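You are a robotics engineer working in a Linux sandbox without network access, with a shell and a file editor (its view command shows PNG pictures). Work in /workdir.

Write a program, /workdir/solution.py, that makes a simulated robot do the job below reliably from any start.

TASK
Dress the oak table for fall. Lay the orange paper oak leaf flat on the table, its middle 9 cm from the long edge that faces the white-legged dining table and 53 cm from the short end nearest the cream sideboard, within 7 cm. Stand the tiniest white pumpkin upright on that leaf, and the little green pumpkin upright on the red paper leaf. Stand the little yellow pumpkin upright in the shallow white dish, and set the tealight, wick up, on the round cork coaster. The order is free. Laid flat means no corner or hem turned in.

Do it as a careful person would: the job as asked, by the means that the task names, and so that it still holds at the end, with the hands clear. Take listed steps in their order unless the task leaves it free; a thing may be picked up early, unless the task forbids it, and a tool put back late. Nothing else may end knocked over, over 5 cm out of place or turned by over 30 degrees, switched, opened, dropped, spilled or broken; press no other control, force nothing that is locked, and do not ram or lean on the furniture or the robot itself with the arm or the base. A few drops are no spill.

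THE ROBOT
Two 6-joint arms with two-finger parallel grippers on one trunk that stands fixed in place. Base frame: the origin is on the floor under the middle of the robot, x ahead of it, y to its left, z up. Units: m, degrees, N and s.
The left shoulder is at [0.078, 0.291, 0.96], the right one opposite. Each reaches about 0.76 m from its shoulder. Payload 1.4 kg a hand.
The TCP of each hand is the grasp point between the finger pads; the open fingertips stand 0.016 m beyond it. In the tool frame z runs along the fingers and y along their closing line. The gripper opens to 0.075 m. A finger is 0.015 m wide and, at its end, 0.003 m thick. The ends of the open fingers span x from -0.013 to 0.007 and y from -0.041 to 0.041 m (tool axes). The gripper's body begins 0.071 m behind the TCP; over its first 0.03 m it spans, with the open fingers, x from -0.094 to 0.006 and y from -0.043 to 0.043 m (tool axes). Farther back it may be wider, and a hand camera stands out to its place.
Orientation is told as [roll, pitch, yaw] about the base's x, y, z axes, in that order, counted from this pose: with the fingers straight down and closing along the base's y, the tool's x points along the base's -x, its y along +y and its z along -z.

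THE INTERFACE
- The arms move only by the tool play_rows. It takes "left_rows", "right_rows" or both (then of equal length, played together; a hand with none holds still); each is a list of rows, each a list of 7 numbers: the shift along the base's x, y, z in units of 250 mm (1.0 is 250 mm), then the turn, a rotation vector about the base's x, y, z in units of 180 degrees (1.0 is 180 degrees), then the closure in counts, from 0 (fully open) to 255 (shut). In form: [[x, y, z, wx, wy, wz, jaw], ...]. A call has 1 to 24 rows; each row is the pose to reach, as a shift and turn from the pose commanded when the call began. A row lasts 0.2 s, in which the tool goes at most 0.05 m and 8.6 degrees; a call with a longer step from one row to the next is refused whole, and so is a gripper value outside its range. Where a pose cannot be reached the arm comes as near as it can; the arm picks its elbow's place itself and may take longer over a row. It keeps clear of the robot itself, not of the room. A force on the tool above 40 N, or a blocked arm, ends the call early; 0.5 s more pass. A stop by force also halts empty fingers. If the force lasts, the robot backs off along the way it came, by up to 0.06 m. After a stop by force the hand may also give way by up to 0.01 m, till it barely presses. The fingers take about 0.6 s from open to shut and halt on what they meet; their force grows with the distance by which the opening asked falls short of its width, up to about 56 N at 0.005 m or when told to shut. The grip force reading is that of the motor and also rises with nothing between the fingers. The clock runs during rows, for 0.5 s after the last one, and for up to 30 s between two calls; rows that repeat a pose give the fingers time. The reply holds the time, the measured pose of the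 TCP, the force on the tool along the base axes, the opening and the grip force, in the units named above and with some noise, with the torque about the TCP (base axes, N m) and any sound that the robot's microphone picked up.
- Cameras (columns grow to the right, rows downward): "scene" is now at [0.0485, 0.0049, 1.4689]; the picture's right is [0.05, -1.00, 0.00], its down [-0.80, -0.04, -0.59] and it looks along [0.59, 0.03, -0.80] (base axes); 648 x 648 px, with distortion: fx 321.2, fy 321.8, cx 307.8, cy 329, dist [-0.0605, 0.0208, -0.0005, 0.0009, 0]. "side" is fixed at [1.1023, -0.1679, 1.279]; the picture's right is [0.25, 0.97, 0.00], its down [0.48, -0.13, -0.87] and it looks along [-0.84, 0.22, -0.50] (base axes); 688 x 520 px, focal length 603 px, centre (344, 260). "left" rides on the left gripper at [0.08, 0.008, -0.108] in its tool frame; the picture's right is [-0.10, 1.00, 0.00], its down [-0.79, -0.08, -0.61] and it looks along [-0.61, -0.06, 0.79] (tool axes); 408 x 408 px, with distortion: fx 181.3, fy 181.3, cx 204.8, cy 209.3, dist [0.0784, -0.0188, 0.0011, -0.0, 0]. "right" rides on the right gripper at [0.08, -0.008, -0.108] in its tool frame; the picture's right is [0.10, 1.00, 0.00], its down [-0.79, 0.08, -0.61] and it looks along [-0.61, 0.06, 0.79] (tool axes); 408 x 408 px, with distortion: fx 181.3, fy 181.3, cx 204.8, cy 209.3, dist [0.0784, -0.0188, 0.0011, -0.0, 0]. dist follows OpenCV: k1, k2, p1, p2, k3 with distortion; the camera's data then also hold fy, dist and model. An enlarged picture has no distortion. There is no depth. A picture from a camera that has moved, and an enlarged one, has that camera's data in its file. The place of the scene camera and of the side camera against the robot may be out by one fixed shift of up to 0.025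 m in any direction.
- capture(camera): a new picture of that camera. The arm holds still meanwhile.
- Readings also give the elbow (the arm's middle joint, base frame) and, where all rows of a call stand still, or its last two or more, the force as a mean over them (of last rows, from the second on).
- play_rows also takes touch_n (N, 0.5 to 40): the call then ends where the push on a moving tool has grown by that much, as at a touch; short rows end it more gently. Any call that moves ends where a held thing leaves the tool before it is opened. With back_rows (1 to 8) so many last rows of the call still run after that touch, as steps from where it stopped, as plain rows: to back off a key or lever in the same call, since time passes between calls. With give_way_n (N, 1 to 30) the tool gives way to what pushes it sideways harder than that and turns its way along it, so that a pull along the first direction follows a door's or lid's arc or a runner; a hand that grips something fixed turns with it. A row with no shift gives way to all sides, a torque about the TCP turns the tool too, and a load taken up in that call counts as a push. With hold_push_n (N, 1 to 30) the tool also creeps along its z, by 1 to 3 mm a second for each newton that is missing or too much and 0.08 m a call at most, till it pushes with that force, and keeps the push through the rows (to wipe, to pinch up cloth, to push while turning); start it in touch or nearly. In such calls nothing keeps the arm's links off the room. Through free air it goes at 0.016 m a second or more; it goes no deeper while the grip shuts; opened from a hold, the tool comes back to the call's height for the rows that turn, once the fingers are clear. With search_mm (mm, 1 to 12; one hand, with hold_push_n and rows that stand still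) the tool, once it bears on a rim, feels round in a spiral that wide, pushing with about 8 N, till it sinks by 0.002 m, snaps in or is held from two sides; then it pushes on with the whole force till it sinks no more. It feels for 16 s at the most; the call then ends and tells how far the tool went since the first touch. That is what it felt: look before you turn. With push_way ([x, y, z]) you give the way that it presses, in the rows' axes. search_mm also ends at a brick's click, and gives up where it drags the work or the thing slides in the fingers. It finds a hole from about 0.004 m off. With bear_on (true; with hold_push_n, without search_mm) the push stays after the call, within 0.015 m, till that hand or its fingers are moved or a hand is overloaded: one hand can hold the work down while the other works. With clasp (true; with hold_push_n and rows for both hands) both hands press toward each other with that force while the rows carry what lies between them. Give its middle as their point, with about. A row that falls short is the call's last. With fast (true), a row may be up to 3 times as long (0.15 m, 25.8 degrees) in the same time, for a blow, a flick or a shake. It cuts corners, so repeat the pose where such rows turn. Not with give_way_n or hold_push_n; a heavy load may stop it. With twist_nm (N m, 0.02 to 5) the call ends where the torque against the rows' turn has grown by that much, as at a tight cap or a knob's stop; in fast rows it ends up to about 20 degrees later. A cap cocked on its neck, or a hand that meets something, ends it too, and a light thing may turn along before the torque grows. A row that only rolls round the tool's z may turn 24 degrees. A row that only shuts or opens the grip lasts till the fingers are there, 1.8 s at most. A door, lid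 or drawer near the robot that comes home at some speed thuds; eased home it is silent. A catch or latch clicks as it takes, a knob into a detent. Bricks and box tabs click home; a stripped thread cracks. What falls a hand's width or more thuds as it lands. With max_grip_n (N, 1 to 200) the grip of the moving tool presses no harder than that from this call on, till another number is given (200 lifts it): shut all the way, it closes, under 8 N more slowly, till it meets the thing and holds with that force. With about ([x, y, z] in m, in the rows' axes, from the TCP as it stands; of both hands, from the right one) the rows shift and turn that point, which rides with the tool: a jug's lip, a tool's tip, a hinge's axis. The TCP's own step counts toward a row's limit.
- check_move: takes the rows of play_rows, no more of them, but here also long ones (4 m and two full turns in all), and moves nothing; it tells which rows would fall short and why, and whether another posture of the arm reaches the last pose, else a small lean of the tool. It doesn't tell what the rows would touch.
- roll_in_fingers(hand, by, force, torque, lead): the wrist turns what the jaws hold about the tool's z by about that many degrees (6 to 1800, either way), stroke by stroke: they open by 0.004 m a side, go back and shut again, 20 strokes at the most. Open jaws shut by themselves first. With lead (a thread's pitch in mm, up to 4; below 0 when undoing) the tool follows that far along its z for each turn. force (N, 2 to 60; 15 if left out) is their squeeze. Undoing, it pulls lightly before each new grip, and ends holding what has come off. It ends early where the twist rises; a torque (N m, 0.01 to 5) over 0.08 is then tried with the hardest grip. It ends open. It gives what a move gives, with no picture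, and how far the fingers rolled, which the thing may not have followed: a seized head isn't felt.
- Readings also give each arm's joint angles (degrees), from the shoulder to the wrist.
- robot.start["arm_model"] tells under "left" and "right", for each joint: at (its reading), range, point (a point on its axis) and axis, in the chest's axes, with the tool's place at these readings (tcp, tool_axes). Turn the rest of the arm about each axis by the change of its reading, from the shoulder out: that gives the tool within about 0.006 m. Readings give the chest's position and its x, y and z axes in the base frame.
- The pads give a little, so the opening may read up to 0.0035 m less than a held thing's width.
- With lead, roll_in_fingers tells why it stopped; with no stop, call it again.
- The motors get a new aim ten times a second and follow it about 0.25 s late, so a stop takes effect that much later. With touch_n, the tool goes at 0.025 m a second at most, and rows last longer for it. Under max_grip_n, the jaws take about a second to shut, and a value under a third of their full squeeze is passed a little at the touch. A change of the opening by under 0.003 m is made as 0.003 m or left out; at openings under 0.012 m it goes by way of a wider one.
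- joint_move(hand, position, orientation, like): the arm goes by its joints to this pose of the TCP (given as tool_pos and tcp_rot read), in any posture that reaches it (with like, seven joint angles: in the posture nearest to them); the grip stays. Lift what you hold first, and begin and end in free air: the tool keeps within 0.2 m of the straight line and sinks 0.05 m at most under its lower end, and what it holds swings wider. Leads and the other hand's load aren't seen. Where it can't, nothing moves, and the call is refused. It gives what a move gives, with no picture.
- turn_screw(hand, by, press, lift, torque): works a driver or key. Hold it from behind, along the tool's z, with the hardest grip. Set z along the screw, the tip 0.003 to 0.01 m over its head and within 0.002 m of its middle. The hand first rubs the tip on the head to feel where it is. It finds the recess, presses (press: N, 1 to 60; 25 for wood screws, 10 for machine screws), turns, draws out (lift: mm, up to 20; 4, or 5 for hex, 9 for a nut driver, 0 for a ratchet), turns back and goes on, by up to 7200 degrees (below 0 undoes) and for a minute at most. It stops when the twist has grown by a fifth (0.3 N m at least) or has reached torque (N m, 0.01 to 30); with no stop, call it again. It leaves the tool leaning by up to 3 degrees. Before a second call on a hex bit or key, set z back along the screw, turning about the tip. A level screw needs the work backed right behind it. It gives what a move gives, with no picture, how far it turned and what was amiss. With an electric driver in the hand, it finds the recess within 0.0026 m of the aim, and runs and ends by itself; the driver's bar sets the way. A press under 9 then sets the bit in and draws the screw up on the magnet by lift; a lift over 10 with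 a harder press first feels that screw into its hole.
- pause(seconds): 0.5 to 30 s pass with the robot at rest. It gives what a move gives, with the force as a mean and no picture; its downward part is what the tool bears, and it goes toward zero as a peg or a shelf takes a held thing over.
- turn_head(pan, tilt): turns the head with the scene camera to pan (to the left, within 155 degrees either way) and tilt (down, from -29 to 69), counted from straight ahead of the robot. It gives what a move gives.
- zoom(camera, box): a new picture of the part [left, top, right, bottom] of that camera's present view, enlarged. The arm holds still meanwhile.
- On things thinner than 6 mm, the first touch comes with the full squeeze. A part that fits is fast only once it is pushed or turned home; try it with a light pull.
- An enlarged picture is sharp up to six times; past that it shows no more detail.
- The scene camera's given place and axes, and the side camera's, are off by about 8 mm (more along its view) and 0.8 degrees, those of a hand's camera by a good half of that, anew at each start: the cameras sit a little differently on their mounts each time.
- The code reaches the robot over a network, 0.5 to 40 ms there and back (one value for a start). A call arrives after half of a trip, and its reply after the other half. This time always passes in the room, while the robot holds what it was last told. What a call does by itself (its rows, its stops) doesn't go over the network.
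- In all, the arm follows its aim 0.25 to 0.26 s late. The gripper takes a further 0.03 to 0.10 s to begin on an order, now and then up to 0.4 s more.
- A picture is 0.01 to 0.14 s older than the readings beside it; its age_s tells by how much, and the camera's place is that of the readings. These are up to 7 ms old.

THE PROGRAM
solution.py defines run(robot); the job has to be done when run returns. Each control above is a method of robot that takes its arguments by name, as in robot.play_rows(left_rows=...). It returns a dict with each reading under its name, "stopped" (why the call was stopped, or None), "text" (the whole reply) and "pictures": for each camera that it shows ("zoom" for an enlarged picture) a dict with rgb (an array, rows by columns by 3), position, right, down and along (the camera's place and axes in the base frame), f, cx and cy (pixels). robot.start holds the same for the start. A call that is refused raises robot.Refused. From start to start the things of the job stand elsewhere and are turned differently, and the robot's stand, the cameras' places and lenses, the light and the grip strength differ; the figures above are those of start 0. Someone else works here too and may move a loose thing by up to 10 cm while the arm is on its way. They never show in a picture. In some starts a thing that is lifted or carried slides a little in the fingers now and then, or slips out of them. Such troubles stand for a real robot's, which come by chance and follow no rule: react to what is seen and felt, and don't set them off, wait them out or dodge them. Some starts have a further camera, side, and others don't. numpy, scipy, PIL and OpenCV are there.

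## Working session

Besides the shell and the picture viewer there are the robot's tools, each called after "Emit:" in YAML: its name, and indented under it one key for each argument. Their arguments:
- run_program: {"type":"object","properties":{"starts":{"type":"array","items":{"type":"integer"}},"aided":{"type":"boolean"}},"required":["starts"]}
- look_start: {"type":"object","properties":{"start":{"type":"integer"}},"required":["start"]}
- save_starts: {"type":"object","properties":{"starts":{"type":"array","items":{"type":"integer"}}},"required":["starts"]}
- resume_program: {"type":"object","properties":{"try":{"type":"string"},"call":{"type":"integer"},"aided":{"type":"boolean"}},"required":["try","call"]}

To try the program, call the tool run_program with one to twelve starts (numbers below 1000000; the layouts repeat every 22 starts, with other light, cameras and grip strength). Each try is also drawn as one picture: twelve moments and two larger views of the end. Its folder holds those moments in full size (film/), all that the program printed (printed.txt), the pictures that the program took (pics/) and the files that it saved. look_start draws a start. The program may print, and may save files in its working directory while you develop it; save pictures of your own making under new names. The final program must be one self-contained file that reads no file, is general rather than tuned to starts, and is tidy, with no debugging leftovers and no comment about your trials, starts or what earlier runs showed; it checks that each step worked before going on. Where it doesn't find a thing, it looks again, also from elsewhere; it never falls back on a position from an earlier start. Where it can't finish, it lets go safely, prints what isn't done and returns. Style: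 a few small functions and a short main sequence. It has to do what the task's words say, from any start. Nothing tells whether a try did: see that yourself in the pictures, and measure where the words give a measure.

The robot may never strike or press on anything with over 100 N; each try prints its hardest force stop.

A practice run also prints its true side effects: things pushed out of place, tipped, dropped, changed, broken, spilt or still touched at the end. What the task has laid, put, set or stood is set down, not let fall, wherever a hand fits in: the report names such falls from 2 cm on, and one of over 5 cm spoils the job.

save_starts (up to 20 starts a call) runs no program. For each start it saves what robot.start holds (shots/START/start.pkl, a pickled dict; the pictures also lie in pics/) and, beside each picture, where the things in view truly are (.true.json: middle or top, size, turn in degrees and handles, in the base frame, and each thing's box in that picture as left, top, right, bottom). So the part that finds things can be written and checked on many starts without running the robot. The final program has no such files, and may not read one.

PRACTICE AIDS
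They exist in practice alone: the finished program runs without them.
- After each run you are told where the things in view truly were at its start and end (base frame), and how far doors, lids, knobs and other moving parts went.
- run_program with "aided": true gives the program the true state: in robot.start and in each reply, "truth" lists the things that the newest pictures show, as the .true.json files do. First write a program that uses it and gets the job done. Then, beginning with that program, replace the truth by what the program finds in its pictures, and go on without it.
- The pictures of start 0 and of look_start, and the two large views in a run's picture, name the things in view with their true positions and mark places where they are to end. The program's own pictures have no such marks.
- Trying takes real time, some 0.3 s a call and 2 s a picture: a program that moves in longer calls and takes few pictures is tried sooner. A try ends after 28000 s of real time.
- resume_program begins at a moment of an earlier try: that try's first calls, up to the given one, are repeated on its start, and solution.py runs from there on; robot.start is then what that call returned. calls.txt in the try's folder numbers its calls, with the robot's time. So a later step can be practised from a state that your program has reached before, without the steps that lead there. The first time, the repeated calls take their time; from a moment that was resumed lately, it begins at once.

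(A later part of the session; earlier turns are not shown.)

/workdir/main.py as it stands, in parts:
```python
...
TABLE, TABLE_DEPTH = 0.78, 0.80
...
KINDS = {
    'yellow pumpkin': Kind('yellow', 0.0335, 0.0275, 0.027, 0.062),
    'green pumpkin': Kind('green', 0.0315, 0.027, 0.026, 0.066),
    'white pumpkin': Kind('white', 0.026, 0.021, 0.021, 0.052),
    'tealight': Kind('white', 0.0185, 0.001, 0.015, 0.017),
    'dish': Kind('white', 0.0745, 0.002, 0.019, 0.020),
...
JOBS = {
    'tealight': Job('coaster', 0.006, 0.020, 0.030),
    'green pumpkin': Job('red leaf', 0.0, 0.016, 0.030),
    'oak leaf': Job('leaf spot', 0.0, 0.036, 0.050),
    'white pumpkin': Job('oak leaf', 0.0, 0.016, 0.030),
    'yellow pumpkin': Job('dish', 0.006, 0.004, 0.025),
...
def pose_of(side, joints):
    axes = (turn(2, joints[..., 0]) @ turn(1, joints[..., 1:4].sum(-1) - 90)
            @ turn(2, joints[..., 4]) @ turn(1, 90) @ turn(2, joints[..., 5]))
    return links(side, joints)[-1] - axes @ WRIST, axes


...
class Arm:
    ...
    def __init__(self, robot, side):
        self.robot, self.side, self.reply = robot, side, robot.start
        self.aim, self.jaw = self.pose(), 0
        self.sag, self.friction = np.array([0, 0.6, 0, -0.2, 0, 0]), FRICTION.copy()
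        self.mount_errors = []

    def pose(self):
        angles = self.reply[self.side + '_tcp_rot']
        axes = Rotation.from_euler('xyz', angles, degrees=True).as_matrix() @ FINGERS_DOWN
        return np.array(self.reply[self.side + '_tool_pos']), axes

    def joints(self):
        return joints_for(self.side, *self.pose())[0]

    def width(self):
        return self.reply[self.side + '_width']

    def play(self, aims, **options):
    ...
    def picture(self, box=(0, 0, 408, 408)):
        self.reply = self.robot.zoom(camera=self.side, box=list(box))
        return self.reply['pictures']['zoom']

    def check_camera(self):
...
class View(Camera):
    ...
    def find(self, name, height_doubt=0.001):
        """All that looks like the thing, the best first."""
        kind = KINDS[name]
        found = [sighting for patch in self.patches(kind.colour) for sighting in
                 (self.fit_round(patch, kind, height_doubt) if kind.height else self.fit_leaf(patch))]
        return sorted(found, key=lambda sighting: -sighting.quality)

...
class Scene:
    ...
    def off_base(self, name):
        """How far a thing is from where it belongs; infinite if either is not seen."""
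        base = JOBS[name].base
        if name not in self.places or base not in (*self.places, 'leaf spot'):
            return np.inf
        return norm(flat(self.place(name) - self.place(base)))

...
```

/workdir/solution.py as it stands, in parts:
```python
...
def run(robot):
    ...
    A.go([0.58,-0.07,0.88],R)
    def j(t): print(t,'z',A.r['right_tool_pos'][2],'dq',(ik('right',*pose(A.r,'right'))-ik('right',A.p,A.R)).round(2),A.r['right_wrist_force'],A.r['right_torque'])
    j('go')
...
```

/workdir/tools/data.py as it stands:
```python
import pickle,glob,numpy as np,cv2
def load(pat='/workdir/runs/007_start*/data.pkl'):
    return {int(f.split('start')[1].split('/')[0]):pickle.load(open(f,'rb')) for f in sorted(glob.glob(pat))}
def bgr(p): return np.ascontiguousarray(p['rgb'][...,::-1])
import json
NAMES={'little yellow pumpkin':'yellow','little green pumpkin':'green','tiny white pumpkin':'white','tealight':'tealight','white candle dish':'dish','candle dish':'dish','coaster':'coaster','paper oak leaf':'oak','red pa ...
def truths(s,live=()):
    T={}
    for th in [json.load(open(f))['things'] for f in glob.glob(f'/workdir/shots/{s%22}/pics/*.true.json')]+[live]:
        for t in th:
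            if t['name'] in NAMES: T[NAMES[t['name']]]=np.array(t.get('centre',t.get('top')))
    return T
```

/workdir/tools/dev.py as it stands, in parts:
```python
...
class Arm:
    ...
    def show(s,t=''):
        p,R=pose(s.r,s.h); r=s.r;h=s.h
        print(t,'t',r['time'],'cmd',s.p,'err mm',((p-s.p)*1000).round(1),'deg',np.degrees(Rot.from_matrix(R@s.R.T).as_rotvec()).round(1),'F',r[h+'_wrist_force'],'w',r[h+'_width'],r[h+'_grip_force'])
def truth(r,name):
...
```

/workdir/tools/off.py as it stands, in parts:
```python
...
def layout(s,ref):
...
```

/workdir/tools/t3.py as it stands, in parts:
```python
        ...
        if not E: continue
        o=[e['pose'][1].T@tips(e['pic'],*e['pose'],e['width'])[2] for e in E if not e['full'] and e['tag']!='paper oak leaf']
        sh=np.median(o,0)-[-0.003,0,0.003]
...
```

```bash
        found = []
        for spot in free_spots(scene, helper, there if helper == name else scene.place(helper))[:40]:
            step = plan_carry(scene, helper, spot, 0, SHOULDERS)
            if not step and helper == 'tealight':
                step = plan_slide(scene, helper, spot, 0, SHOULDERS)
            then = step and plan_job(scene.changed(helper, spot + KINDS[helper].level * UP), name)
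            if then:
                found.append((min(step.room, then.room) + 0.1 * (step.action is carry), step))
            if len(found) == 6:
                break
        if found:
            return max(found, key=lambda option: option[0])[1]
    return None


def next_step(scene):
    """The first job with ample room, else the roomiest, else a move that makes one possible."""
    tight = []
    for name in scene.open_jobs():
        step = plan_job(scene, name)
        if step and step.room >= ROOMY:
            return step
        tight += [step] if step else []
    if tight:
        return max(tight, key=lambda step: step.room)
    return next(filter(None, (plan_help(scene, name) for name in scene.open_jobs())), None)


# ------------------------------------------------------------------ doing


def backed(pose, distance):
    return pose[0] + distance * way_out(pose[1]), pose[1]


def close_in(arm, head, scene, step, stops):
    """Nears a thing look by look; returns the scene and the pose at the thing as they then stand."""
    tcp, axes = step.start
    expected = scene.place(step.name)
    arm.jaw = int(round(255 * (1 - step.hold.opening / OPEN)))
    arm.unfold(*backed((tcp, axes), HOVER))
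    for back in stops:
        if back < HOVER:
            arm.line(backed((tcp, axes), back), stride=0.015)
        seen = arm.look().spot(step.name, expected, 0.025)
        if seen is None:
            arm.line(backed((tcp, axes), HOVER))
            raise Trouble(f'the {step.name} is not where it was')
        tcp, expected = tcp + flat(seen - expected), seen
        scene = head.agree(scene, step.name, seen)
    return scene, (tcp, axes)


def pick_up(arm, name, pose):
    tcp, axes = pose
    if name == 'tealight':
        arm.line((tcp + 0.009 * UP, axes), stride=0.008)
        arm.feel_down(tcp + 0.009 * UP, axes, 0.021)
        arm.line((flat(tcp) + (arm.pose()[0][2] + 0.002) * UP, axes), free=False)
    else:
        arm.line(pose, stride=0.008)
    arm.set_fingers(0)
    if not 1.5 < arm.width() / KINDS[name].radius < 2.3:
        arm.set_fingers(OPEN)
        arm.line(backed(pose, HOVER), stride=0.015)
        raise Trouble(f'the fingers missed the {name}')


def set_down(arm, hold, pose):
    tcp, axes = pose
    arm.line((tcp + 0.012 * UP, axes), stride=0.008)
    arm.feel_down(tcp + 0.012 * UP, axes, 0.036)
    arm.set_fingers(hold.opening)
    arm.line(backed(arm.pose(), HOVER), stride=0.012)


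def carry(arm, head, scene, step):
    before = scene.corner
    scene, start = close_in(arm, head, scene, step, (HOVER, 0.04, 0.025))
    pick_up(arm, step.name, start)
    held = arm.pose()
    end = step.end[0] + scene.corner - before + (held[0] - start[0])[2] * UP, step.end[1]
    way = route(arm.side, step.name, step.hold, held, end, scene.obstacles(but=step.name))
    if way is None:
        set_down(arm, step.hold, held)
        raise Trouble(f'there is no clear way for the {step.name}')
    arm.line(way[0], stride=0.01)
    arm.line(*way[1:], stride=0.02)
    set_down(arm, step.hold, end)


def slide(arm, head, scene, step):
    before = scene.corner
    scene, (tcp, axes) = close_in(arm, head, scene, step, (HOVER,) if step.name == 'oak leaf' else (HOVER, 0.04))
    arm.line((tcp + 0.012 * UP, axes), stride=0.01)
    if not arm.feel_down(tcp + 0.012 * UP, axes, 0.03):
        raise Trouble(f'the fingers did not meet the {step.name}')
    pressing = (arm.pose()[0][2] - 0.008) * UP
    arm.line((flat(tcp) + pressing, axes), (flat(step.end[0] + scene.corner - before) + pressing, axes), stride=0.008, free=False)
    arm.line((arm.pose()[0] + HOVER * UP, axes), stride=0.012)


def align(head, arms):
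    """Brings the head camera's measures into line with a hand's, over the dish."""
    scene = head.survey()
    for name in (name for name in ('dish', 'coaster', *SOLIDS) if name in scene.places):
        place = scene.place(name)
        arm = min(arms.values(), key=lambda arm: norm(place - SHOULDERS[arm.side]))
        pose = backed((place, attitude(heading(place - SHOULDERS[arm.side]), 30.0)), 0.11)
        arm.unfold(*pose)
        arm.check_camera()
        seen = arm.look().spot(name, place, 0.05)
        arm.park()
        if seen is not None:
            return head.agree(scene, name, seen)
    return scene


def run(robot):
    head, arms = Head(robot), {side: Arm(robot, side) for side in SHOULDERS}
    for arm in arms.values():
        arm.park()
        arm.regain_aim()
        arm.check_camera()
    head.face_work()
    align(head, arms)
    scene = head.survey()
    for _ in range(16):
        step = next_step(scene)
        if step is None:
            break
        try:
            step.action(arms[step.side], head, scene, step)
        except Trouble as trouble:
            print(f'Looking again: {trouble}.')
        arms[step.side].park()
        scene = head.survey()
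    left = scene.open_jobs()
    print(f'Not in place: {", ".join(left)}.' if left else 'The table is dressed.')
E
cat > tools/off.py <<'E'
"""offline planner test: true layouts + clutter from a saved picture"""
import sys,time,pickle,glob,json; sys.path.insert(0,'/workdir')
import main as M, numpy as np
from data import *
np.set_printoptions(precision=3,suppress=True,linewidth=200)
LONG={'yellow':'yellow pumpkin','green':'green pumpkin','white':'white pumpkin','tealight':'tealight','dish':'dish','coaster':'coaster','oak':'oak leaf','red':'red leaf'}
A=load()
def seen(s):
    from t5 import calibrated
    _,x=calibrated(s,A[s]['D'][2]); pan=M.heading(np.array(A[s]['D'][1]['pic']['along']))
    T=truths(s,A[s]['D'][1]['truth']); around=M.turn(2,pan)@[0.55,0,M.TABLE]
    v=M.View(A[s]['D'][2]['pic'],x[3:],around); P={n:v.find(n)[0].place for n in M.KINDS if v.find(n)}
    d=np.median([M.flat(T[k]-P[n]) for k,n in LONG.items() if n in P],0)
    w=M.View(A[s]['D'][1]['pic'],x[3:],around); c,ax=M.table_frame(w,np.array([*P.values()]))
    return M.Scene(P,c,ax,M.clutter_in(w,c,ax,P)).shifted(d),T
def layout(s,ref):
    T=truths(s)
    for f in glob.glob(f'/workdir/shots/{s+22}/pics/*.true.json'):
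        for t in json.load(open(f))['things']:
            if t['name'] in NAMES and NAMES[t['name']] not in T: T[NAMES[t['name']]]=np.array(t.get('centre',t.get('top')))
    right=M.unit(M.flat(T['oak']-T['goal'])); yaw=round((M.heading(right)+90)/45)*45; ax=(M.turn(2,yaw)*[1,-1,1]).T[:2]
    c=T['goal']-np.array([.09,.53])@ax
    loc=(ref.clutter-ref.corner)@ref.axes.T
    return M.Scene({n:np.r_[T[k][:2],M.TABLE+M.KINDS[n].level] for k,n in LONG.items()},c,ax,c+loc@ax+(ref.clutter[:,2:]-M.TABLE)*M.UP)
def describe(st):
    def a(p): 
        z=p[1][:,2]; return f"y{M.heading(z)-M.heading(p[0]-M.SHOULDERS[st.side]):.0f}"
    z=st.start[1][:,2]; t=np.degrees(np.arccos(-z[2])); roll=np.degrees(np.arctan2(st.start[1][2,1],-st.start[1][2,0]))
    return f"{st.name[:3]}{'~' if st.action is M.slide else ''} {st.side[0]} r{st.room*1000:.0f} t{t:.0f}"+(f" ro{roll:.0f}" if abs(roll)>1 else '')+f" {a(st.start)}>{a(st.end)}"
def play(sc):
    out=[]
    for _ in range(10):
        st=M.next_step(sc)
        if st is None: break
        lift=''
        if st.action is M.carry:
            w=M.route(st.side,st.name,st.hold,st.start,st.end,sc.obstacles(but=st.name)); l=round((w[0][0]-st.start[0])[2]*100); lift=f' L{l}' if l>4 else ''
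        sc=sc.changed(st.name,st.goal+M.KINDS[st.name].level*M.UP); off=sc.off_base(st.name)*1000
        out.append(describe(st)+lift+(f' o{off:.0f}' if off>1 else ''))
    return out,sc.open_jobs()
if __name__=='__main__':
    refs={s:seen(s) for s in A}
    import cv2; from mont import mont
    ims=[]
    for s,(sc,T) in refs.items():
        print(s,len(sc.places),(sc.place('leaf spot')-T['goal'])*1000,len(sc.clutter))
        im=np.zeros((300,560,3),np.uint8); loc=(sc.clutter-sc.corner)@sc.axes.T
        for (u,v),z in zip(loc,sc.clutter[:,2]): cv2.circle(im,(int(v*500),299-int(u*500)),2,(80,int((z-.78)*1200),255),-1)
        for n,p in sc.places.items(): u,v=(p-sc.corner)@sc.axes.T; cv2.circle(im,(int(v*500),299-int(u*500)),int(M.KINDS[n].radius*500),(0,255,0),1)
        ims.append(im)
    cv2.imwrite('/workdir/view/a.png',np.vstack([np.hstack(ims[i:i+2]) for i in range(0,8,2)]))
    pickle.dump({s:r[0] for s,r in refs.items()},open('/workdir/tools/refs.pkl','wb'))
E
cd tools; python3 off.py
```

```text
1 8 [-0.5029  0.6509  0.    ] 24340
10 8 [ 2.7436 -1.7096  0.    ] 27699
15 8 [ 1.2764 -3.003   0.    ] 23649
19 8 [-0.5715  2.2536  0.    ] 26477
36 8 [ 1.8774 -3.423   0.    ] 24765
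4 8 [ 0.6455 -5.9257  0.    ] 23213
43 8 [ 1.4276 -2.452   0.    ] 22911
6 8 [1.9101 0.1571 0.    ] 24157
```

View /workdir/view/a.png

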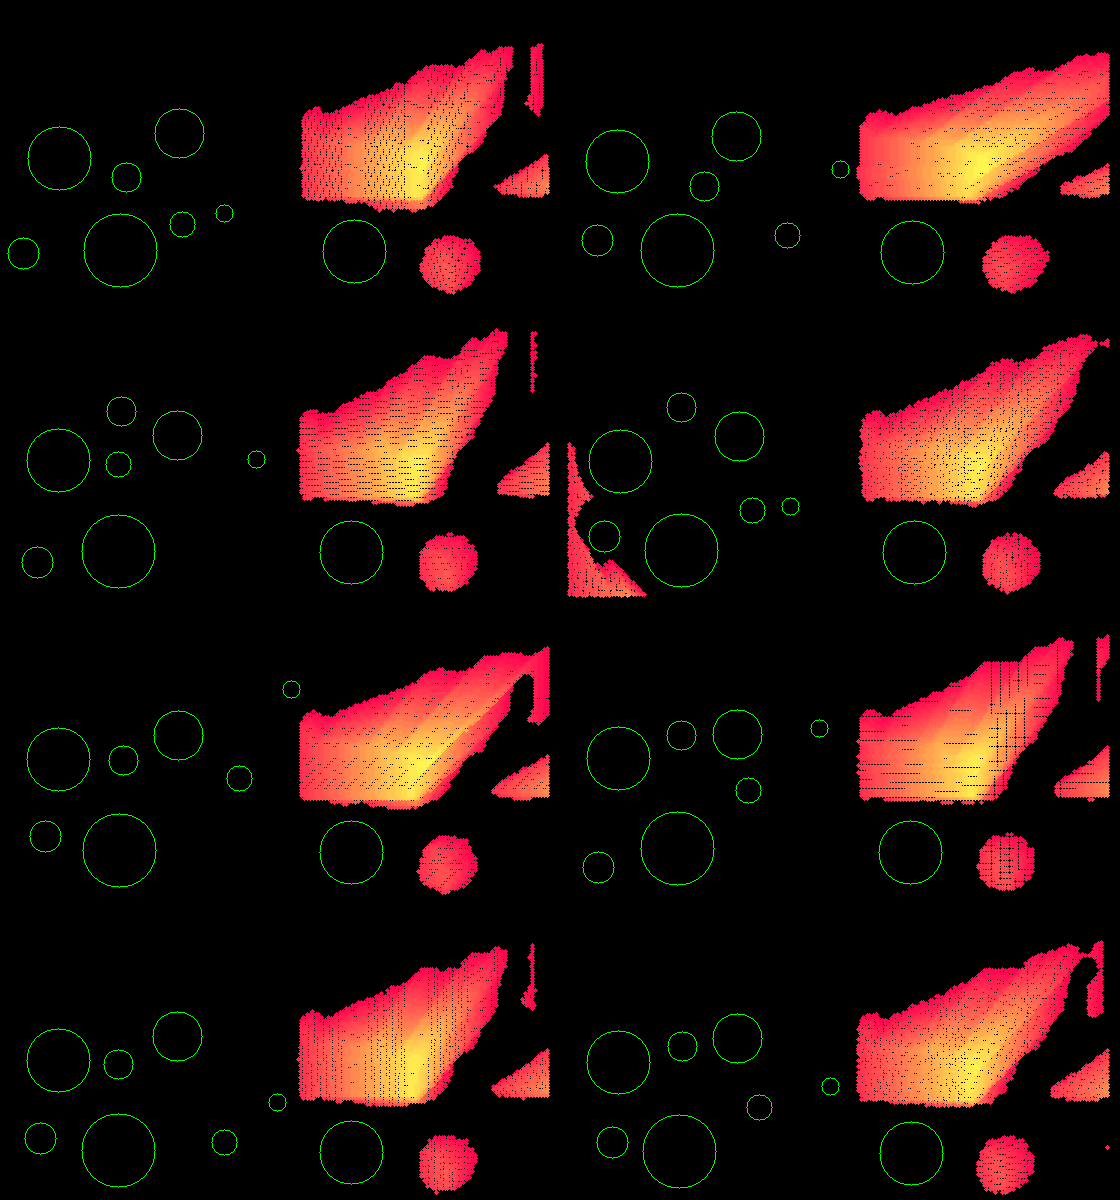

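```bash
cd /workdir/tools; cat > off2.py <<'E'
from off import *
refs=pickle.load(open('/workdir/tools/refs.pkl','rb'))
for s in map(int,sys.argv[1:]) if len(sys.argv)>1 else range(22):
    sc=layout(s,refs[{10:10,14:36,11:36,17:36}.get(s,43)]); t=time.time()
    out,left=play(sc); print(s,f'{time.time()-t:.0f}s',' | '.join(out),'LEFT '+str(left) if left else '',flush=True)
E
timeout 550 python3 off2.py
```

```text
0 12s tea r r14 t48 y0>y0 o20 | gre l r24 t40 y-0>y10 | oak~ r r24 t20 y0>y-26 | whi r r24 t20 y0>y0 | yel l r16 t20 y0>y0 
1 12s tea l r24 t35 y-10>y-0 | gre l r24 t20 y0>y0 | oak~ r r24 t20 y0>y-30 | whi l r24 t20 y-0>y-0 | yel l r16 t20 y-0>y0 
2 13s tea r r14 t48 y-10>y10 o20 | gre l r24 t35 y0>y0 | oak~ r r24 t20 y0>y-26 | whi r r24 t20 y0>y0 | yel l r16 t20 y-0>y0 
3 15s gre l r24 t35 y-0>y20 | oak~ r r24 t20 y0>y-23 | whi r r24 t25 y-0>y0 | yel l r16 t20 y0>y0 | tea r r14 t46 y0>y-30 o128 | tea l r9 t50 y-0>y10 o10 
4 11s gre l r24 t50 ro30 y-10>y-0 | oak~ r r24 t20 y0>y-25 | whi r r24 t35 y-0>y-0 | yel l r16 t20 y0>y0 | tea r r6 t50 y-0>y-0 o20 
5 13s tea r r24 t44 y0>y10 o20 | gre l r24 t25 y0>y-20 | oak~ r r24 t20 y0>y-28 | whi r r24 t20 y0>y0 | yel l r16 t20 y0>y-0 
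6 13s tea r r20 t44 y-51>y20 o20 | gre l r24 t40 y0>y-30 | oak~ r r24 t20 y0>y-28 | whi r r24 t20 y0>y0 | yel l r16 t20 y30>y-0 
7 13s tea r r22 t44 y-30>y10 o20 | gre l r24 t35 y-0>y-0 | oak~ r r24 t20 y0>y-28 | whi r r24 t20 y0>y0 | yel l r16 t20 y0>y-0 
8 13s tea r r24 t44 y-0>y0 o20 | gre l r24 t35 y-0>y20 | oak~ r r24 t20 y0>y-28 | whi r r24 t20 y0>y0 | yel l r16 t20 y0>y-0 
9 13s tea r r22 t44 y-0>y-10 o20 | gre l r24 t50 ro30 y-0>y-20 | oak~ r r24 t20 y0>y-24 o24 | whi r r24 t20 y-0>y-0 | yel l r16 t20 y0>y-0 
10 14s gre l r24 t20 y0>y0 | yel l r16 t20 y0>y-0 | oak~ r r7 t48 y0>y-13 o12 | whi r r24 t35 y-0>y0 | tea~ r r8 t70 ro-90 y10>y2 o112 | tea l r9 t50 y0>y0 
11 15s tea r r24 t35 y0>y10 | gre l r24 t25 y0>y-0 | oak~ r r24 t20 y-0>y-33 | whi r r24 t20 y0>y0 | yel l r16 t20 y-10>y0 
12 14s gre l r24 t48 y-20>y0 | oak~ r r24 t20 y0>y-23 | whi l r24 t30 y0>y0 | yel l r16 t20 y-0>y0 | tea l r9 t50 y0>y10 o10 
13 11s tea r r15 t44 y-20>y-20 | gre l r24 t25 y-0>y0 | oak~ r r24 t20 y0>y-30 | whi r r24 t20 y0>y0 | yel l r16 t20 y0>y0 
14 15s tea r r19 t42 y-20>y-0 | gre l r24 t25 y0>y-0 | oak~ r r24 t20 y-0>y-33 | whi r r24 t20 y-0>y0 | yel l r16 t20 y0>y0 
15 13s oak~ r r24 t20 y0>y-23 | whi l r24 t35 y0>y0 | yel l r16 t20 y-0>y0 | gre l r6 t56 ro30 y-10>y-0 | tea r r22 t40 y10>y20 o153 | tea l r9 t50 y0>y10 o10 
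16 14s tea r r20 t40 y-10>y-10 o10 | gre l r24 t35 y0>y20 | oak~ r r24 t20 y0>y-30 | whi r r24 t20 y-0>y0 | yel l r16 t20 y-0>y0 
17 14s tea r r24 t35 y-0>y0 | gre l r24 t30 y0>y0 | oak~ r r24 t20 y-0>y-33 | whi r r24 t20 y0>y0 | yel l r16 t20 y0>y0 
18 15s tea r r24 t44 y0>y10 o20 | gre l r24 t35 y-0>y10 | oak~ r r24 t20 y0>y-28 | whi r r24 t20 y0>y0 | yel l r16 t20 y-0>y-0 
19 6s tea l r24 t20 y-10>y-0 | gre l r24 t20 y0>y0 | oak~ l r24 t30 y0>y-9 | whi l r24 t20 y0>y0 | yel l r16 t20 y-30>y20 
20 11s oak~ r r24 t20 y0>y-25 | whi r r24 t20 y30>y0 | yel l r16 t20 y-0>y0 | gre l r7 t56 ro30 y-10>y-0 | tea r r6 t50 y-0>y-0 o20 
21 16s tea r r16 t46 y-31>y-0 | gre l r24 t30 y0>y10 | oak~ r r24 t20 y0>y-23 o36 | whi r r24 t20 y-0>y0 | yel l r16 t20 y-0>y-0 
```

```bash
cd /workdir; cat > debug.py <<'E'


# ================= dev only =================
import time as _time, pickle as _pickle
np.set_printoptions(precision=1, suppress=True, linewidth=200)
_NAMES={'little yellow pumpkin':'yellow pumpkin','little green pumpkin':'green pumpkin','tiny white pumpkin':'white pumpkin','tealight':'tealight','white candle dish':'dish','coaster':'coaster','paper oak leaf':'oak leaf','red paper leaf':'red leaf'}
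_T={}; _R=[None]; _log=open('log.txt','w')
def _p(*a): print(*a,file=_log,flush=True)
class _Robot:
    def __init__(s,r): s.r=r; s.start=r.start; s.Refused=r.Refused; s.n=0; s.t=0; s.pics=[]
    def __getattr__(s,k):
        f=getattr(s.r,k)
        def g(**kw):
            r=f(**kw); s.n+=1; s.t=r.get('time',s.t)
            for t in r.get('truth',()) or ():
                if t['name'] in _NAMES and 'centre' in t: _T[_NAMES[t['name']]]=(np.array(t['centre']),t.get('tilt'))
            if r.get('stopped'): _p('  STOPPED',s.n,r['stopped'],'|',r['text'][:300])
            if 'sound' in r and r['sound']: _p('  SOUND',s.n,r['sound'])
            if k=='zoom': s.last=r['pictures']['zoom']
            return r
        return g
def _wrap(owner,name,after):
    f=getattr(owner,name) if owner else globals()[name]
    def g(*a,**k):
        r=f(*a,**k); after(r,*a,**k); return r
    setattr(owner,name,g) if owner else globals().__setitem__(name,g)
def _at(): return f'[{_R[0].n} {_R[0].t:.0f}s]'
def _err(n,p): return ((p-_T[n][0])[:2]*1000).round(0) if n in _T else ''
def _survey(sc,head):
    _p(_at(),'survey shift',head.shift*1000,' '.join(f"{n[:3]}{_err(n,p)}" for n,p in sc.places.items()),'MISSING',[n for n in KINDS if n not in sc.places],'off',{n[:3]:round(min(sc.off_base(n),9)*1000) for n in JOBS},'tilts',{n[:3]:t[1] for n,t in _T.items() if t[1]})
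_wrap(Head,'survey',_survey)
def _step(st,sc):
    if st:
        z=st.start[1][:,2]; _p(_at(),'STEP',st.action.__name__,st.name,st.side,f'room {st.room*1000:.0f} tilt {np.degrees(np.arccos(-z[2])):.0f} roll {np.degrees(np.arctan2(st.start[1][2,1],-st.start[1][2,0])):.0f}','from',st.start[0]*1000,'to',st.goal*1000)
_wrap(None,'next_step',_step)
def _follow(r,arm,way,stride=0.03,free=True):
    want=pose_of(arm.side,np.array(way[-1])); p=arm.pose()
    _p(_at(),'   move' if free else '   touch',f'z {p[0][2]*1000:.1f}','err',(p[0]-want[0])*1000,'dq',(arm.joints()-way[-1]).round(2).tolist(),'F',arm.reply[arm.side+'_wrist_force'],f'w {arm.width()*1000:.1f}')
_wrap(Arm,'follow',_follow)
_wrap(Arm,'set_fingers',lambda r,arm,o:_p(_at(),'  fingers',o,f'w {arm.width()*1000:.1f}',arm.reply[arm.side+'_grip_force'],'sag',arm.sag.round(2).tolist(),'fr',arm.friction.round(2).tolist()))
_wrap(Arm,'feel_down',lambda r,arm,tcp,*a,**k:_p(_at(),'  felt',r,f'after {(tcp[2]-arm.pose()[0][2])*1000:.1f}'))
_wrap(None,'mount_error',lambda r,*a:_p(_at(),'  mount',None if r is None else r*1000))
def _spot(r,v,name,expected,*a,**k):
    _p(_at(),'  spot',name,None if r is None else ((r-expected)*1000,f'dz {(r[2]-TABLE-KINDS[name].level)*1000:.1f}','vs true',_err(name,r)),'q',[round(s.quality,2) for s in v.find(name,0.006)][:3] if r is None or _VERBOSE else '')
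_VERBOSE=True
_wrap(View,'spot',_spot)
_run=run
def run(robot):
    _R[0]=_Robot(robot); t=_time.time()
    _run(_R[0]); _p('real',_time.time()-t)
E
cat > build.sh <<'E'
#!/bin/sh
cd /workdir; if [ "$1" = clean ]; then cp main.py solution.py; else cat main.py debug.py > solution.py; fi; python3 -m py_compile solution.py
E
chmod +x build.sh; ./build.sh
```

```text
(no output)
```

Emit:
run_program:
  starts: [1]
  aided: true

```text
start 1: the program crashed; ended at 9 s after 4 calls; force stops 0; side effects: none; picture: runs/009_start1/film.png
truly, at the start (base frame, m): paper oak leaf middle [0.374, -0.299, 0.78], its own corners [[0.459, -0.343, 0.78], [0.354, -0.233, 0.78], [0.31, -0.301, 0.78], [0.398, -0.361, 0.78]], 100% lying open; table edge near the pumpkin candle top [0.37, -0.12, 0.78], turned 180.0 degrees; tiny white pumpkin middle [0.43, 0.045, 0.806], turned 81.0 degrees; tealight middle [0.451, -0.039, 0.788], turned -91.0 degrees; coaster top [0.61, 0.05, 0.786], turned 180.0 degrees; little green pumpkin middle [0.526, 0.158, 0.813], turned -32.0 degrees; red paper leaf middle [0.565, 0.29, 0.78], its own corners [[0.658, 0.31, 0.78], [0.506, 0.325, 0.78], [0.518, 0.246, 0.78], [0.622, 0.256, 0.78]], 100% lying open; little yellow pumpkin middle [0.377, 0.367, 0.811], turned -40.0 degrees; candle dish top [0.38, 0.17, 0.786], turned 180.0 degrees; white candle dish middle [0.38, 0.17, 0.79], turned 180.0 degrees; coaster middle [0.61, 0.05, 0.783], turned 180.0 degrees; brown carved bookend middle [0.554, -0.328, 0.878], turned 180.0 degrees
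truly, at the end (base frame, m): paper oak leaf middle [0.374, -0.299, 0.78], its own corners [[0.459, -0.343, 0.78], [0.354, -0.233, 0.78], [0.31, -0.301, 0.78], [0.398, -0.361, 0.78]], 100% lying open; table edge near the pumpkin candle top [0.37, -0.12, 0.78], turned 180.0 degrees; tiny white pumpkin middle [0.43, 0.045, 0.806], turned 81.0 degrees; tealight middle [0.451, -0.039, 0.788], turned -91.0 degrees; coaster top [0.61, 0.05, 0.786], turned 180.0 degrees; little green pumpkin middle [0.526, 0.158, 0.813], turned -32.0 degrees; red paper leaf middle [0.565, 0.29, 0.78], its own corners [[0.658, 0.31, 0.78], [0.506, 0.325, 0.78], [0.518, 0.246, 0.78], [0.622, 0.256, 0.78]], 100% lying open; little yellow pumpkin middle [0.377, 0.367, 0.811], turned -40.0 degrees; candle dish top [0.38, 0.17, 0.786], turned 180.0 degrees; white candle dish middle [0.38, 0.17, 0.79], turned 180.0 degrees; coaster middle [0.61, 0.05, 0.783], turned 180.0 degrees; brown carved bookend middle [0.554, -0.328, 0.878], turned 180.0 degrees
Traceback (most recent call last):
  File "solution.py", line 900, in run
    _run(_R[0]); _p('real',_time.time()-t)
    ~~~~^^^^^^^
  File "solution.py", line 835, in run
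    arm.check_camera()
    ~~~~~~~~~~~~~~~~^^
  File "solution.py", line 235, in check_camera
    error = mount_error(self.picture((104, 150, 304, 350)), *self.pose(), self.width())
                                                             ~~~~~~~~~^^
  File "solution.py", line 146, in pose
    angles = self.reply[self.side + '_tcp_rot']
             ~~~~~~~~~~^^^^^^^^^^^^^^^^^^^^^^^^
KeyError: 'left_tcp_rot'
```

```bash
cd /workdir; python3 - <<'E'
s=open('main.py').read()
s=s.replace("""        self.reply = self.robot.zoom(camera=self.side, box=list(box))
        return self.reply['pictures']['zoom']
""","""        return self.robot.zoom(camera=self.side, box=list(box))['pictures']['zoom']
""")
open('main.py','w').write(s)
E
wc main.py; ./build.sh
```

```text
  849  4954 41140 main.py
```

Emit:
run_program:
  starts: [1]
  aided: true

```text
start 1: the program ran to its end; ended at 284 s after 188 calls; force stops 0; side effects: none; picture: runs/010_start1/film.png
truly, at the start (base frame, m): paper oak leaf middle [0.374, -0.299, 0.78], its own corners [[0.459, -0.343, 0.78], [0.354, -0.233, 0.78], [0.31, -0.301, 0.78], [0.398, -0.361, 0.78]], 100% lying open; table edge near the pumpkin candle top [0.37, -0.12, 0.78], turned 180.0 degrees; tiny white pumpkin middle [0.43, 0.045, 0.806], turned 81.0 degrees; tealight middle [0.451, -0.039, 0.788], turned -91.0 degrees; coaster top [0.61, 0.05, 0.786], turned 180.0 degrees; little green pumpkin middle [0.526, 0.158, 0.813], turned -32.0 degrees; red paper leaf middle [0.565, 0.29, 0.78], its own corners [[0.658, 0.31, 0.78], [0.506, 0.325, 0.78], [0.518, 0.246, 0.78], [0.622, 0.256, 0.78]], 100% lying open; little yellow pumpkin middle [0.377, 0.367, 0.811], turned -40.0 degrees; candle dish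 top [0.38, 0.17, 0.786], turned 180.0 degrees; white candle dish middle [0.38, 0.17, 0.79], turned 180.0 degrees; coaster middle [0.61, 0.05, 0.783], turned 180.0 degrees; brown carved bookend middle [0.554, -0.328, 0.878], turned 180.0 degrees
truly, at the end (base frame, m): paper oak leaf middle [0.381, -0.127, 0.78], its own corners [[0.464, -0.174, 0.78], [0.363, -0.061, 0.78], [0.317, -0.127, 0.78], [0.403, -0.19, 0.78]], 100% lying open; table edge near the pumpkin candle top [0.37, -0.12, 0.78], turned 180.0 degrees; tiny white pumpkin middle [0.379, -0.135, 0.806], turned 65.0 degrees; tealight middle [0.608, 0.04, 0.794], turned -56.0 degrees; coaster top [0.61, 0.05, 0.786], turned 180.0 degrees; little green pumpkin middle [0.569, 0.288, 0.813], turned -22.0 degrees; red paper leaf middle [0.566, 0.29, 0.78], its own corners [[0.658, 0.31, 0.78], [0.507, 0.325, 0.78], [0.519, 0.246, 0.78], [0.622, 0.257, 0.78]], 100% lying open; little yellow pumpkin middle [0.384, 0.17, 0.817], turned -74.0 degrees; candle dish top [0.38, 0.17, 0.786], turned 180.0 degrees
Not in place: green pumpkin, oak leaf, white pumpkin.
```

View /workdir/runs/010_start1/film.png

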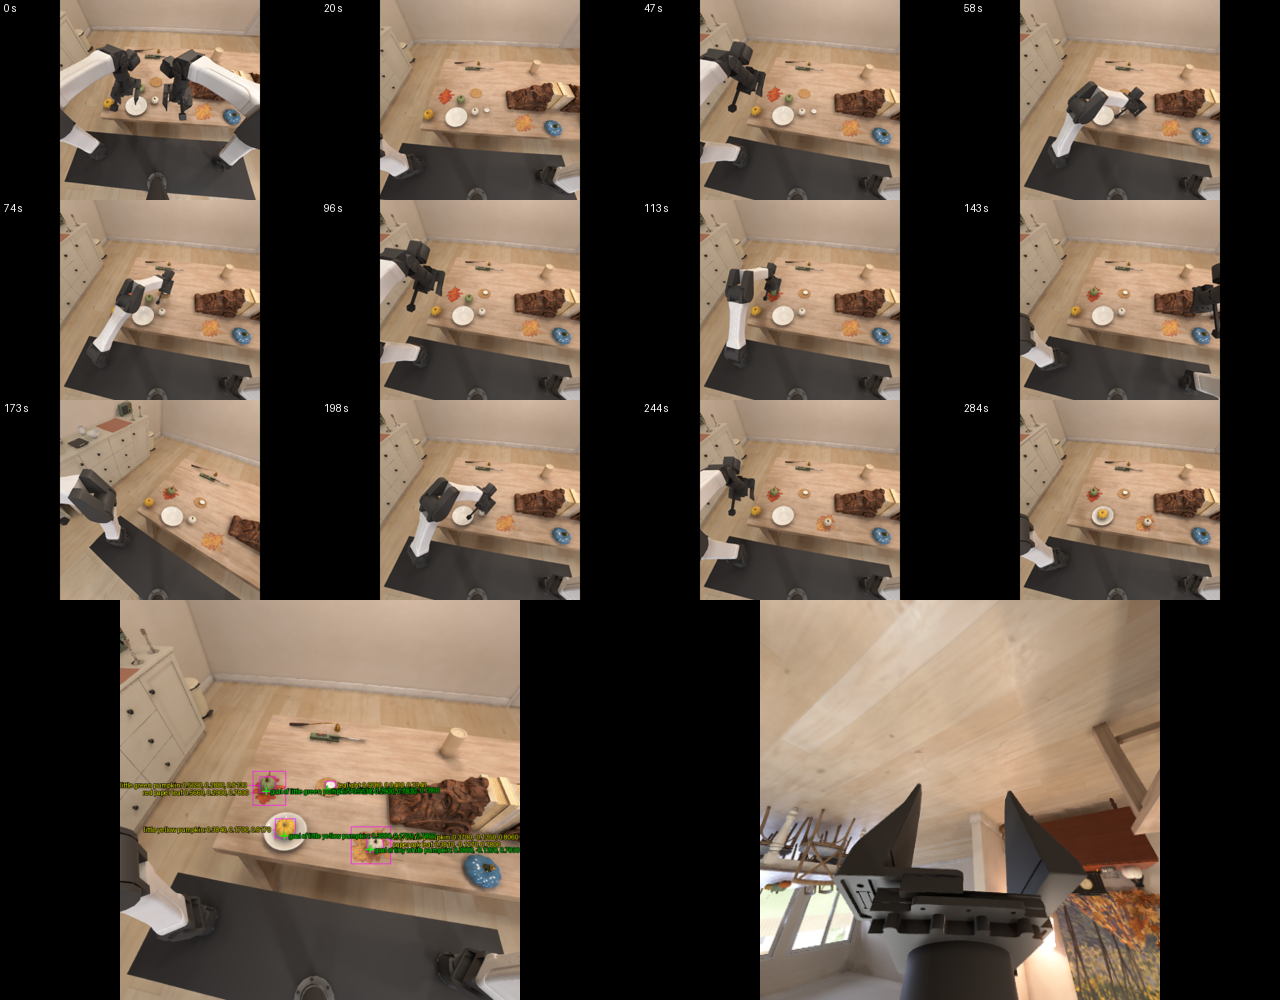

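```bash
cd /workdir; cut -c1-210 runs/010_start1/log.txt | sed -n 1,75p; tail -3 runs/010_start1/log.txt
```

```text
[2 8s]    move z 1062.2 err [-0.7 -0.8 -2.5] dq [0.42, 0.15, 0.38, -0.13, -0.43, 0.29] F [2.7, -1.0, -1.3] w 75.0
[4 9s]   mount [-1.4 -5.5 -1.5]
[6 18s]    move z 1063.0 err [-0.6 -1.4 -1.7] dq [0.19, 0.38, 0.05, -0.23, -0.2, -0.01] F [0.5, 0.4, 0.3] w 75.0
[8 18s]   mount [  8.7  -4.1 -12.5]
[13 21s]   spot dish (array([ 2.1,  2. , -3.8]), 'dz -3.9', 'vs true', array([21., -6.])) q [1.0, 0.0]
[16 23s] survey shift [0.  0.  3.9] yel[ 18. -11.] gre[19. -6.] whi[21. -5.] tea[21. -4.] dis[21. -6.] coa[22. -4.] oak[21. -0.] red[18. -7.] MISSING [] off {'tea': 182, 'gre': 137, 'oak': 170, 'whi': 344, 'yel
[18 31s]    move z 894.1 err [-2.6 -0.7 -3.9] dq [-0.13, 0.41, 0.33, -0.05, -0.3, -0.01] F [0.3, -0.8, 3.0] w 75.0
[19 31s]   mount None
[20 31s]   spot dish (array([-27.6,   4.1,   1.6]), 'dz 2.3', 'vs true', array([-7., -2.])) q [0.96, 0.17, 0.0]
[22 39s]    move z 1064.0 err [ 1.3  2.1 -0.7] dq [-0.41, 0.06, 0.15, -0.31, -0.14, 0.08] F [0.6, -0.1, -0.2] w 75.0
[25 40s] survey shift [-27.6   4.1   3.9] yel[-9. -7.] gre[-9. -2.] whi[-7. -1.] tea[-6. -0.] dis[-7. -2.] coa[-6. -0.] oak[-6.  4.] red[-10.  -3.] MISSING [] off {'tea': 182, 'gre': 137, 'oak': 170, 'whi': 344
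[25 40s] STEP carry tealight left room 24 tilt 35 roll 0 from [440.  -33.3 797.5] to [603.9  49.8 786. ]
[27 50s]    move z 879.5 err [ 0.3 -1.1  1.6] dq [-0.23, -0.13, -0.09, -0.07, 0.5, -0.39] F [0.6, -0.7, 2.3] w 60.0
[28 50s]   spot tealight (array([ 2.6, -1.7, -0.1]), 'dz 0.4', 'vs true', array([-4., -2.])) q [1.0, 1.0, 1.0]
[29 52s]    move z 835.3 err [ 1.5 -0.7  2. ] dq [0.03, -0.13, -0.11, -0.17, 0.07, -0.11] F [-3.7, 3.7, 1.0] w 60.0
[30 52s]   spot tealight (array([ 2.3, -3. , -0.4]), 'dz 0.1', 'vs true', array([-1., -5.])) q [1.0, 1.0, 1.0]
[31 54s]    move z 820.6 err [-0.1 -0.8  0.7] dq [-0.12, -0.06, -0.04, -0.03, 0.15, -0.12] F [-4.8, 5.7, 1.2] w 60.0
[32 54s]   spot tealight (array([ 2.5, -2.5, -1.7]), 'dz -1.7', 'vs true', array([ 1., -7.])) q [0.96, 0.96, 0.96]
[33 56s]    move z 806.5 err [ 0.5  0.7 -0. ] dq [0.08, -0.01, 0.03, -0.02, -0.0, 0.15] F [-5.1, 6.2, 1.1] w 60.0
[34 56s]    touch z 800.3 err [-1.4  0.8 -3.2] dq [-0.03, 0.08, 0.72, -0.79, -0.05, 0.22] F [2.7, -0.7, 1.6] w 60.0
[35 57s]    touch z 799.3 err [ 0.6 -0.1 -1.2] dq [0.01, 0.4, -0.54, 0.43, 0.1, -0.05] F [2.3, 0.2, -0.4] w 60.0
[36 58s]    touch z 796.8 err [-0.1 -0.2 -0.7] dq [-0.02, 0.05, 0.15, -0.31, -0.0, -0.03] F [-3.0, 3.1, 2.6] w 60.0
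[37 59s]    touch z 796.6 err [0.4 0.1 2.1] dq [0.03, -0.19, -0.19, 0.38, 0.04, -0.06] F [-5.6, 4.1, 2.9] w 60.0
[38 59s]    touch z 796.5 err [-0.2 -0.4  5. ] dq [-0.08, -0.57, -0.27, 0.83, 0.09, 0.01] F [0.1, 0.2, 6.3] w 59.9
[38 59s]   felt True after 10.0
[39 60s]    touch z 797.4 err [ 0.   0.9 -1.1] dq [0.06, 0.12, -0.03, 0.1, 0.06, -0.01] F [-2.9, 2.7, 0.3] w 60.0
[41 63s]   fingers 0 w 37.2 6.8 sag [-0.01, 0.56, -0.06, -0.04, 0.0, 0.06] fr [0.2, 0.26, 0.62, 0.34, 0.12, 0.14]
[42 65s]    move z 826.4 err [ -0.7   2.2 -10.5] dq [0.17, 1.26, 0.01, -0.23, -0.11, 0.09] F [-1.0, 0.2, -2.2] w 37.2
[43 67s]    move z 842.6 err [-1.3  0.3  0.2] dq [0.03, 0.01, -0.21, 0.58, -0.23, 0.06] F [-13.2, 6.8, -1.0] w 37.2
[44 69s]    move z 812.2 err [-1.6  1.5 -2.2] dq [0.02, 0.08, 0.14, 0.31, 0.15, 0.03] F [5.2, -3.0, 0.5] w 37.2
[45 70s]    touch z 808.5 err [-1.8 -0.6 -2.9] dq [-0.15, 0.11, 0.33, -0.12, 0.07, 0.08] F [-3.7, 1.3, 1.6] w 37.2
[46 70s]    touch z 807.8 err [ 0.3 -1.5 -0.6] dq [-0.05, 0.05, 0.14, -0.43, -0.23, -0.02] F [-5.0, 2.0, 0.2] w 37.2
[47 71s]    touch z 802.2 err [ 0.8  1.3 -3.2] dq [0.09, 0.33, 0.09, -0.39, 0.21, -0.02] F [0.9, -1.5, 0.3] w 37.2
[48 72s]    touch z 802.1 err [ 0.9 -1.8 -0.3] dq [-0.11, -0.06, 0.39, -0.86, -0.07, 0.13] F [6.5, -3.5, 1.4] w 37.2
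[49 73s]    touch z 801.5 err [1.8 0.6 2.1] dq [0.08, -0.03, -0.32, 0.06, 0.16, 0.01] F [-3.4, 1.0, 2.5] w 37.2
[50 73s]    touch z 801.6 err [ 2.  -2.4  5.2] dq [-0.14, -0.39, -0.11, -0.3, 0.06, 0.06] F [5.8, -3.1, 2.7] w 37.2
[50 73s]   felt True after 12.8
[52 76s]   fingers 0.06 w 60.1 0.0 sag [-0.02, 0.26, -0.03, -0.33, 0.12, 0.03] fr [0.19, 0.46, 0.44, 0.36, 0.24, 0.17]
[53 78s]    move z 875.3 err [ 0.1  0.1 -6.9] dq [0.0, 0.63, 0.34, -0.67, -0.05, 0.37] F [7.1, -2.5, 0.0] w 60.1
[55 87s]    move z 1065.0 err [-0.2  0.3  0.3] dq [0.04, 0.1, -0.15, 0.05, -0.08, -0.05] F [2.1, -0.6, -0.4] w 75.0
[58 88s] survey shift [-20.3  -3.1   3.9] yel[ -2. -14.] gre[-1. -9.] whi[ 0. -8.] tea[ 3. -7.] dis[ 1. -9.] coa[ 1. -7.] oak[ 1. -3.] red[ -2. -10.] MISSING [] off {'tea': 10, 'gre': 137, 'oak': 170, 'whi': 34
[58 88s] STEP carry green pumpkin left room 24 tilt 20 roll 0 from [522.1 149.7 808.7] to [562.8 280.1 780. ]
[60 99s]    move z 895.6 err [ 3.2 -2.9  2.3] dq [-0.27, 0.26, -0.84, -0.02, 0.2, -0.27] F [2.5, 0.0, 1.8] w 75.0
[61 99s]   spot green pumpkin (array([-4.5,  6.1, -2.1]), 'dz -2.5', 'vs true', array([-6., -3.])) q [1.0, 1.0, 1.0]
[62 100s]    move z 845.9 err [-0.6 -1.5 -0.4] dq [-0.27, 0.09, -0.07, 0.08, 0.26, -0.18] F [4.7, -1.1, 1.6] w 75.0
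[63 100s]   spot green pumpkin (array([1.8, 2.3, 0.6]), 'dz -1.9', 'vs true', array([-4., -1.])) q [1.0, 1.0, 0.29]
[64 102s]    move z 836.7 err [4.3 0.4 4.5] dq [0.24, -0.24, -0.5, -0.16, -0.08, -0.08] F [-6.1, 1.6, 0.4] w 75.0
[65 102s]   spot green pumpkin (array([ 0.3,  0.8, -0.4]), 'dz -2.3', 'vs true', array([-3.,  0.])) q [1.0, 1.0]
[66 103s]    move z 808.3 err [-1.5 -0.5 -0.4] dq [-0.11, -0.16, 0.38, -0.12, -0.02, 0.07] F [-8.3, 2.7, 0.4] w 75.0
[68 106s]   fingers 0 w 60.2 11.0 sag [-0.03, 0.04, 0.14, 0.03, 0.05, -0.03] fr [0.18, 0.6, 0.5, 0.49, 0.2, 0.4]
[69 107s]    move z 839.4 err [-4.1  1.7 -7.3] dq [0.04, 0.68, 0.34, 0.27, 0.01, 0.05] F [0.2, 1.5, -3.7] w 60.2
[70 109s]    move z 848.5 err [ 0.6 -0.8  1.4] dq [-0.11, 0.19, -0.68, 0.59, 0.16, -0.45] F [5.3, 1.0, -0.1] w 59.8
[71 110s]    move z 818.1 err [-2.1 -0.3 -1. ] dq [-0.05, 0.06, 0.05, 0.39, 0.01, -0.01] F [2.1, -0.6, 1.7] w 59.8
[72 111s]    touch z 815.1 err [-1. -0. -1.] dq [-0.04, 0.03, 0.14, 0.02, 0.11, -0.0] F [-1.1, -1.2, 0.4] w 59.8
[73 112s]    touch z 813.6 err [ 0.1 -0.2  0.5] dq [-0.06, -0.01, -0.1, 0.11, 0.11, -0.02] F [0.7, 0.1, 0.9] w 59.8
[74 112s]    touch z 809.5 err [-1.  -0.2 -0.6] dq [-0.07, -0.09, 0.29, -0.1, 0.11, -0.03] F [-4.3, -0.9, 0.3] w 59.8
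[75 113s]    touch z 807.7 err [-0.3  0.1  0.6] dq [-0.03, -0.03, -0.12, 0.24, 0.1, 0.01] F [-8.2, -0.4, 0.4] w 59.8
[76 114s]    touch z 807.5 err [ 2.6 -0.5  3.4] dq [-0.05, -0.32, -0.11, -0.27, -0.01, -0.02] F [2.9, 1.0, 1.7] w 59.8
[76 114s]   felt True after 11.6
[78 116s]   fingers 0.075 w 74.8 0.1 sag [0.03, -0.33, 0.2, -0.55, 0.05, 0.2] fr [0.24, 0.48, 0.4, 0.3, 0.2, 0.18]
[79 119s]    move z 891.9 err [ 0.9 -0.5 -0.4] dq [-0.14, -0.07, 0.25, -0.49, 0.24, -0.13] F [9.3, 0.4, 0.7] w 74.8
[81 126s]    move z 1065.5 err [ 0.6 -2.8  0.8] dq [0.27, -0.96, 0.71, -0.25, -0.16, 0.33] F [2.5, -1.2, -1.2] w 74.8
[93 137s] survey shift [-22.6   6.1   3.9] yel[-4. -5.] gre[-1.  0.] whi[-2.  1.] tea[0. 2.] dis[-2.  0.] coa[-1.  2.] oak[-3. -1.] MISSING ['red leaf'] off {'tea': 10, 'gre': 9000, 'oak': 177, 'whi': 351, 'yel
[93 137s] STEP slide oak leaf right room 24 tilt 20 roll 0 from [ 362.1 -277.5  794. ] to [ 367. -123.  780.]
[95 145s]    move z 874.8 err [-3.4 -0.1 -3.8] dq [-0.17, 0.15, 0.71, -0.25, 0.33, -0.1] F [-1.4, -0.6, 0.5] w 0.0
[96 145s]   spot oak leaf (array([ 5., -1.,  0.]), 'dz 0.0', 'vs true', array([ 2., -2.])) q [0.89]
[97 147s]    move z 804.4 err [ 0.7  0.3 -1.6] dq [-0.01, 0.35, 0.06, -0.5, 0.08, 0.06] F [-4.0, 0.0, 1.4] w 0.0
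[98 148s]    touch z 801.3 err [-2.2 -0.6 -1.7] dq [-0.08, 0.09, 0.35, -0.14, -0.03, 0.08] F [-4.4, 0.9, 1.5] w 0.0
[99 149s]    touch z 801.4 err [0.9 1.1 1.4] dq [0.18, -0.18, -0.14, 0.13, 0.05, -0.14] F [-6.7, -1.2, 1.0] w 0.0
[100 150s]    touch z 797.5 err [ 0.  -0.7  0.5] dq [-0.13, -0.02, -0.15, 0.27, -0.01, 0.03] F [0.3, 0.2, 2.5] w 0.0
[101 150s]    touch z 797.0 err [0.1 0.6 3. ] dq [0.11, -0.5, -0.27, 0.77, -0.03, 0.07] F [-5.1, -0.1, 6.1] w 0.0
[102 151s]    touch z 797.0 err [ 0.4 -0.4  6. ] dq [-0.09, -1.0, -0.55, 1.54, 0.04, -0.11] F [-3.5, 0.8, 8.3] w 0.0
[102 151s]   felt True after 9.0
[103 156s]    touch z 798.7 err [9.8 1.7 9.7] dq [-0.19, -0.98, -0.88, -0.07, -0.9, -0.37] F [0.8, -1.7, 4.0] w 0.0
[104 159s]    move z 884.4 err [ 1.1 -1.7 -4.3] dq [-0.18, 0.81, -0.13, -0.1, -0.25, -0.2] F [-0.3, 0.0, -2.0] w 0.0
[176 273s]    move z 1066.9 err [-0.1 -1.4  2.2] dq [-0.01, -0.53, 0.04, -0.0, 0.3, -0.01] F [0.8, 1.0, -0.2] w 74.5
[188 284s] survey shift [-24.3   8.3   3.9] yel[-4.  2.] gre[-3.  2.] tea[-1.  4.] dis[-3.  2.] coa[-3.  4.] oak[230. 181.] MISSING ['white pumpkin', 'red leaf'] off {'tea': 10, 'gre': 9000, 'oak': 301, 'whi': 9000, 'yel': 3} tilts {}
real 289.52222418785095
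```

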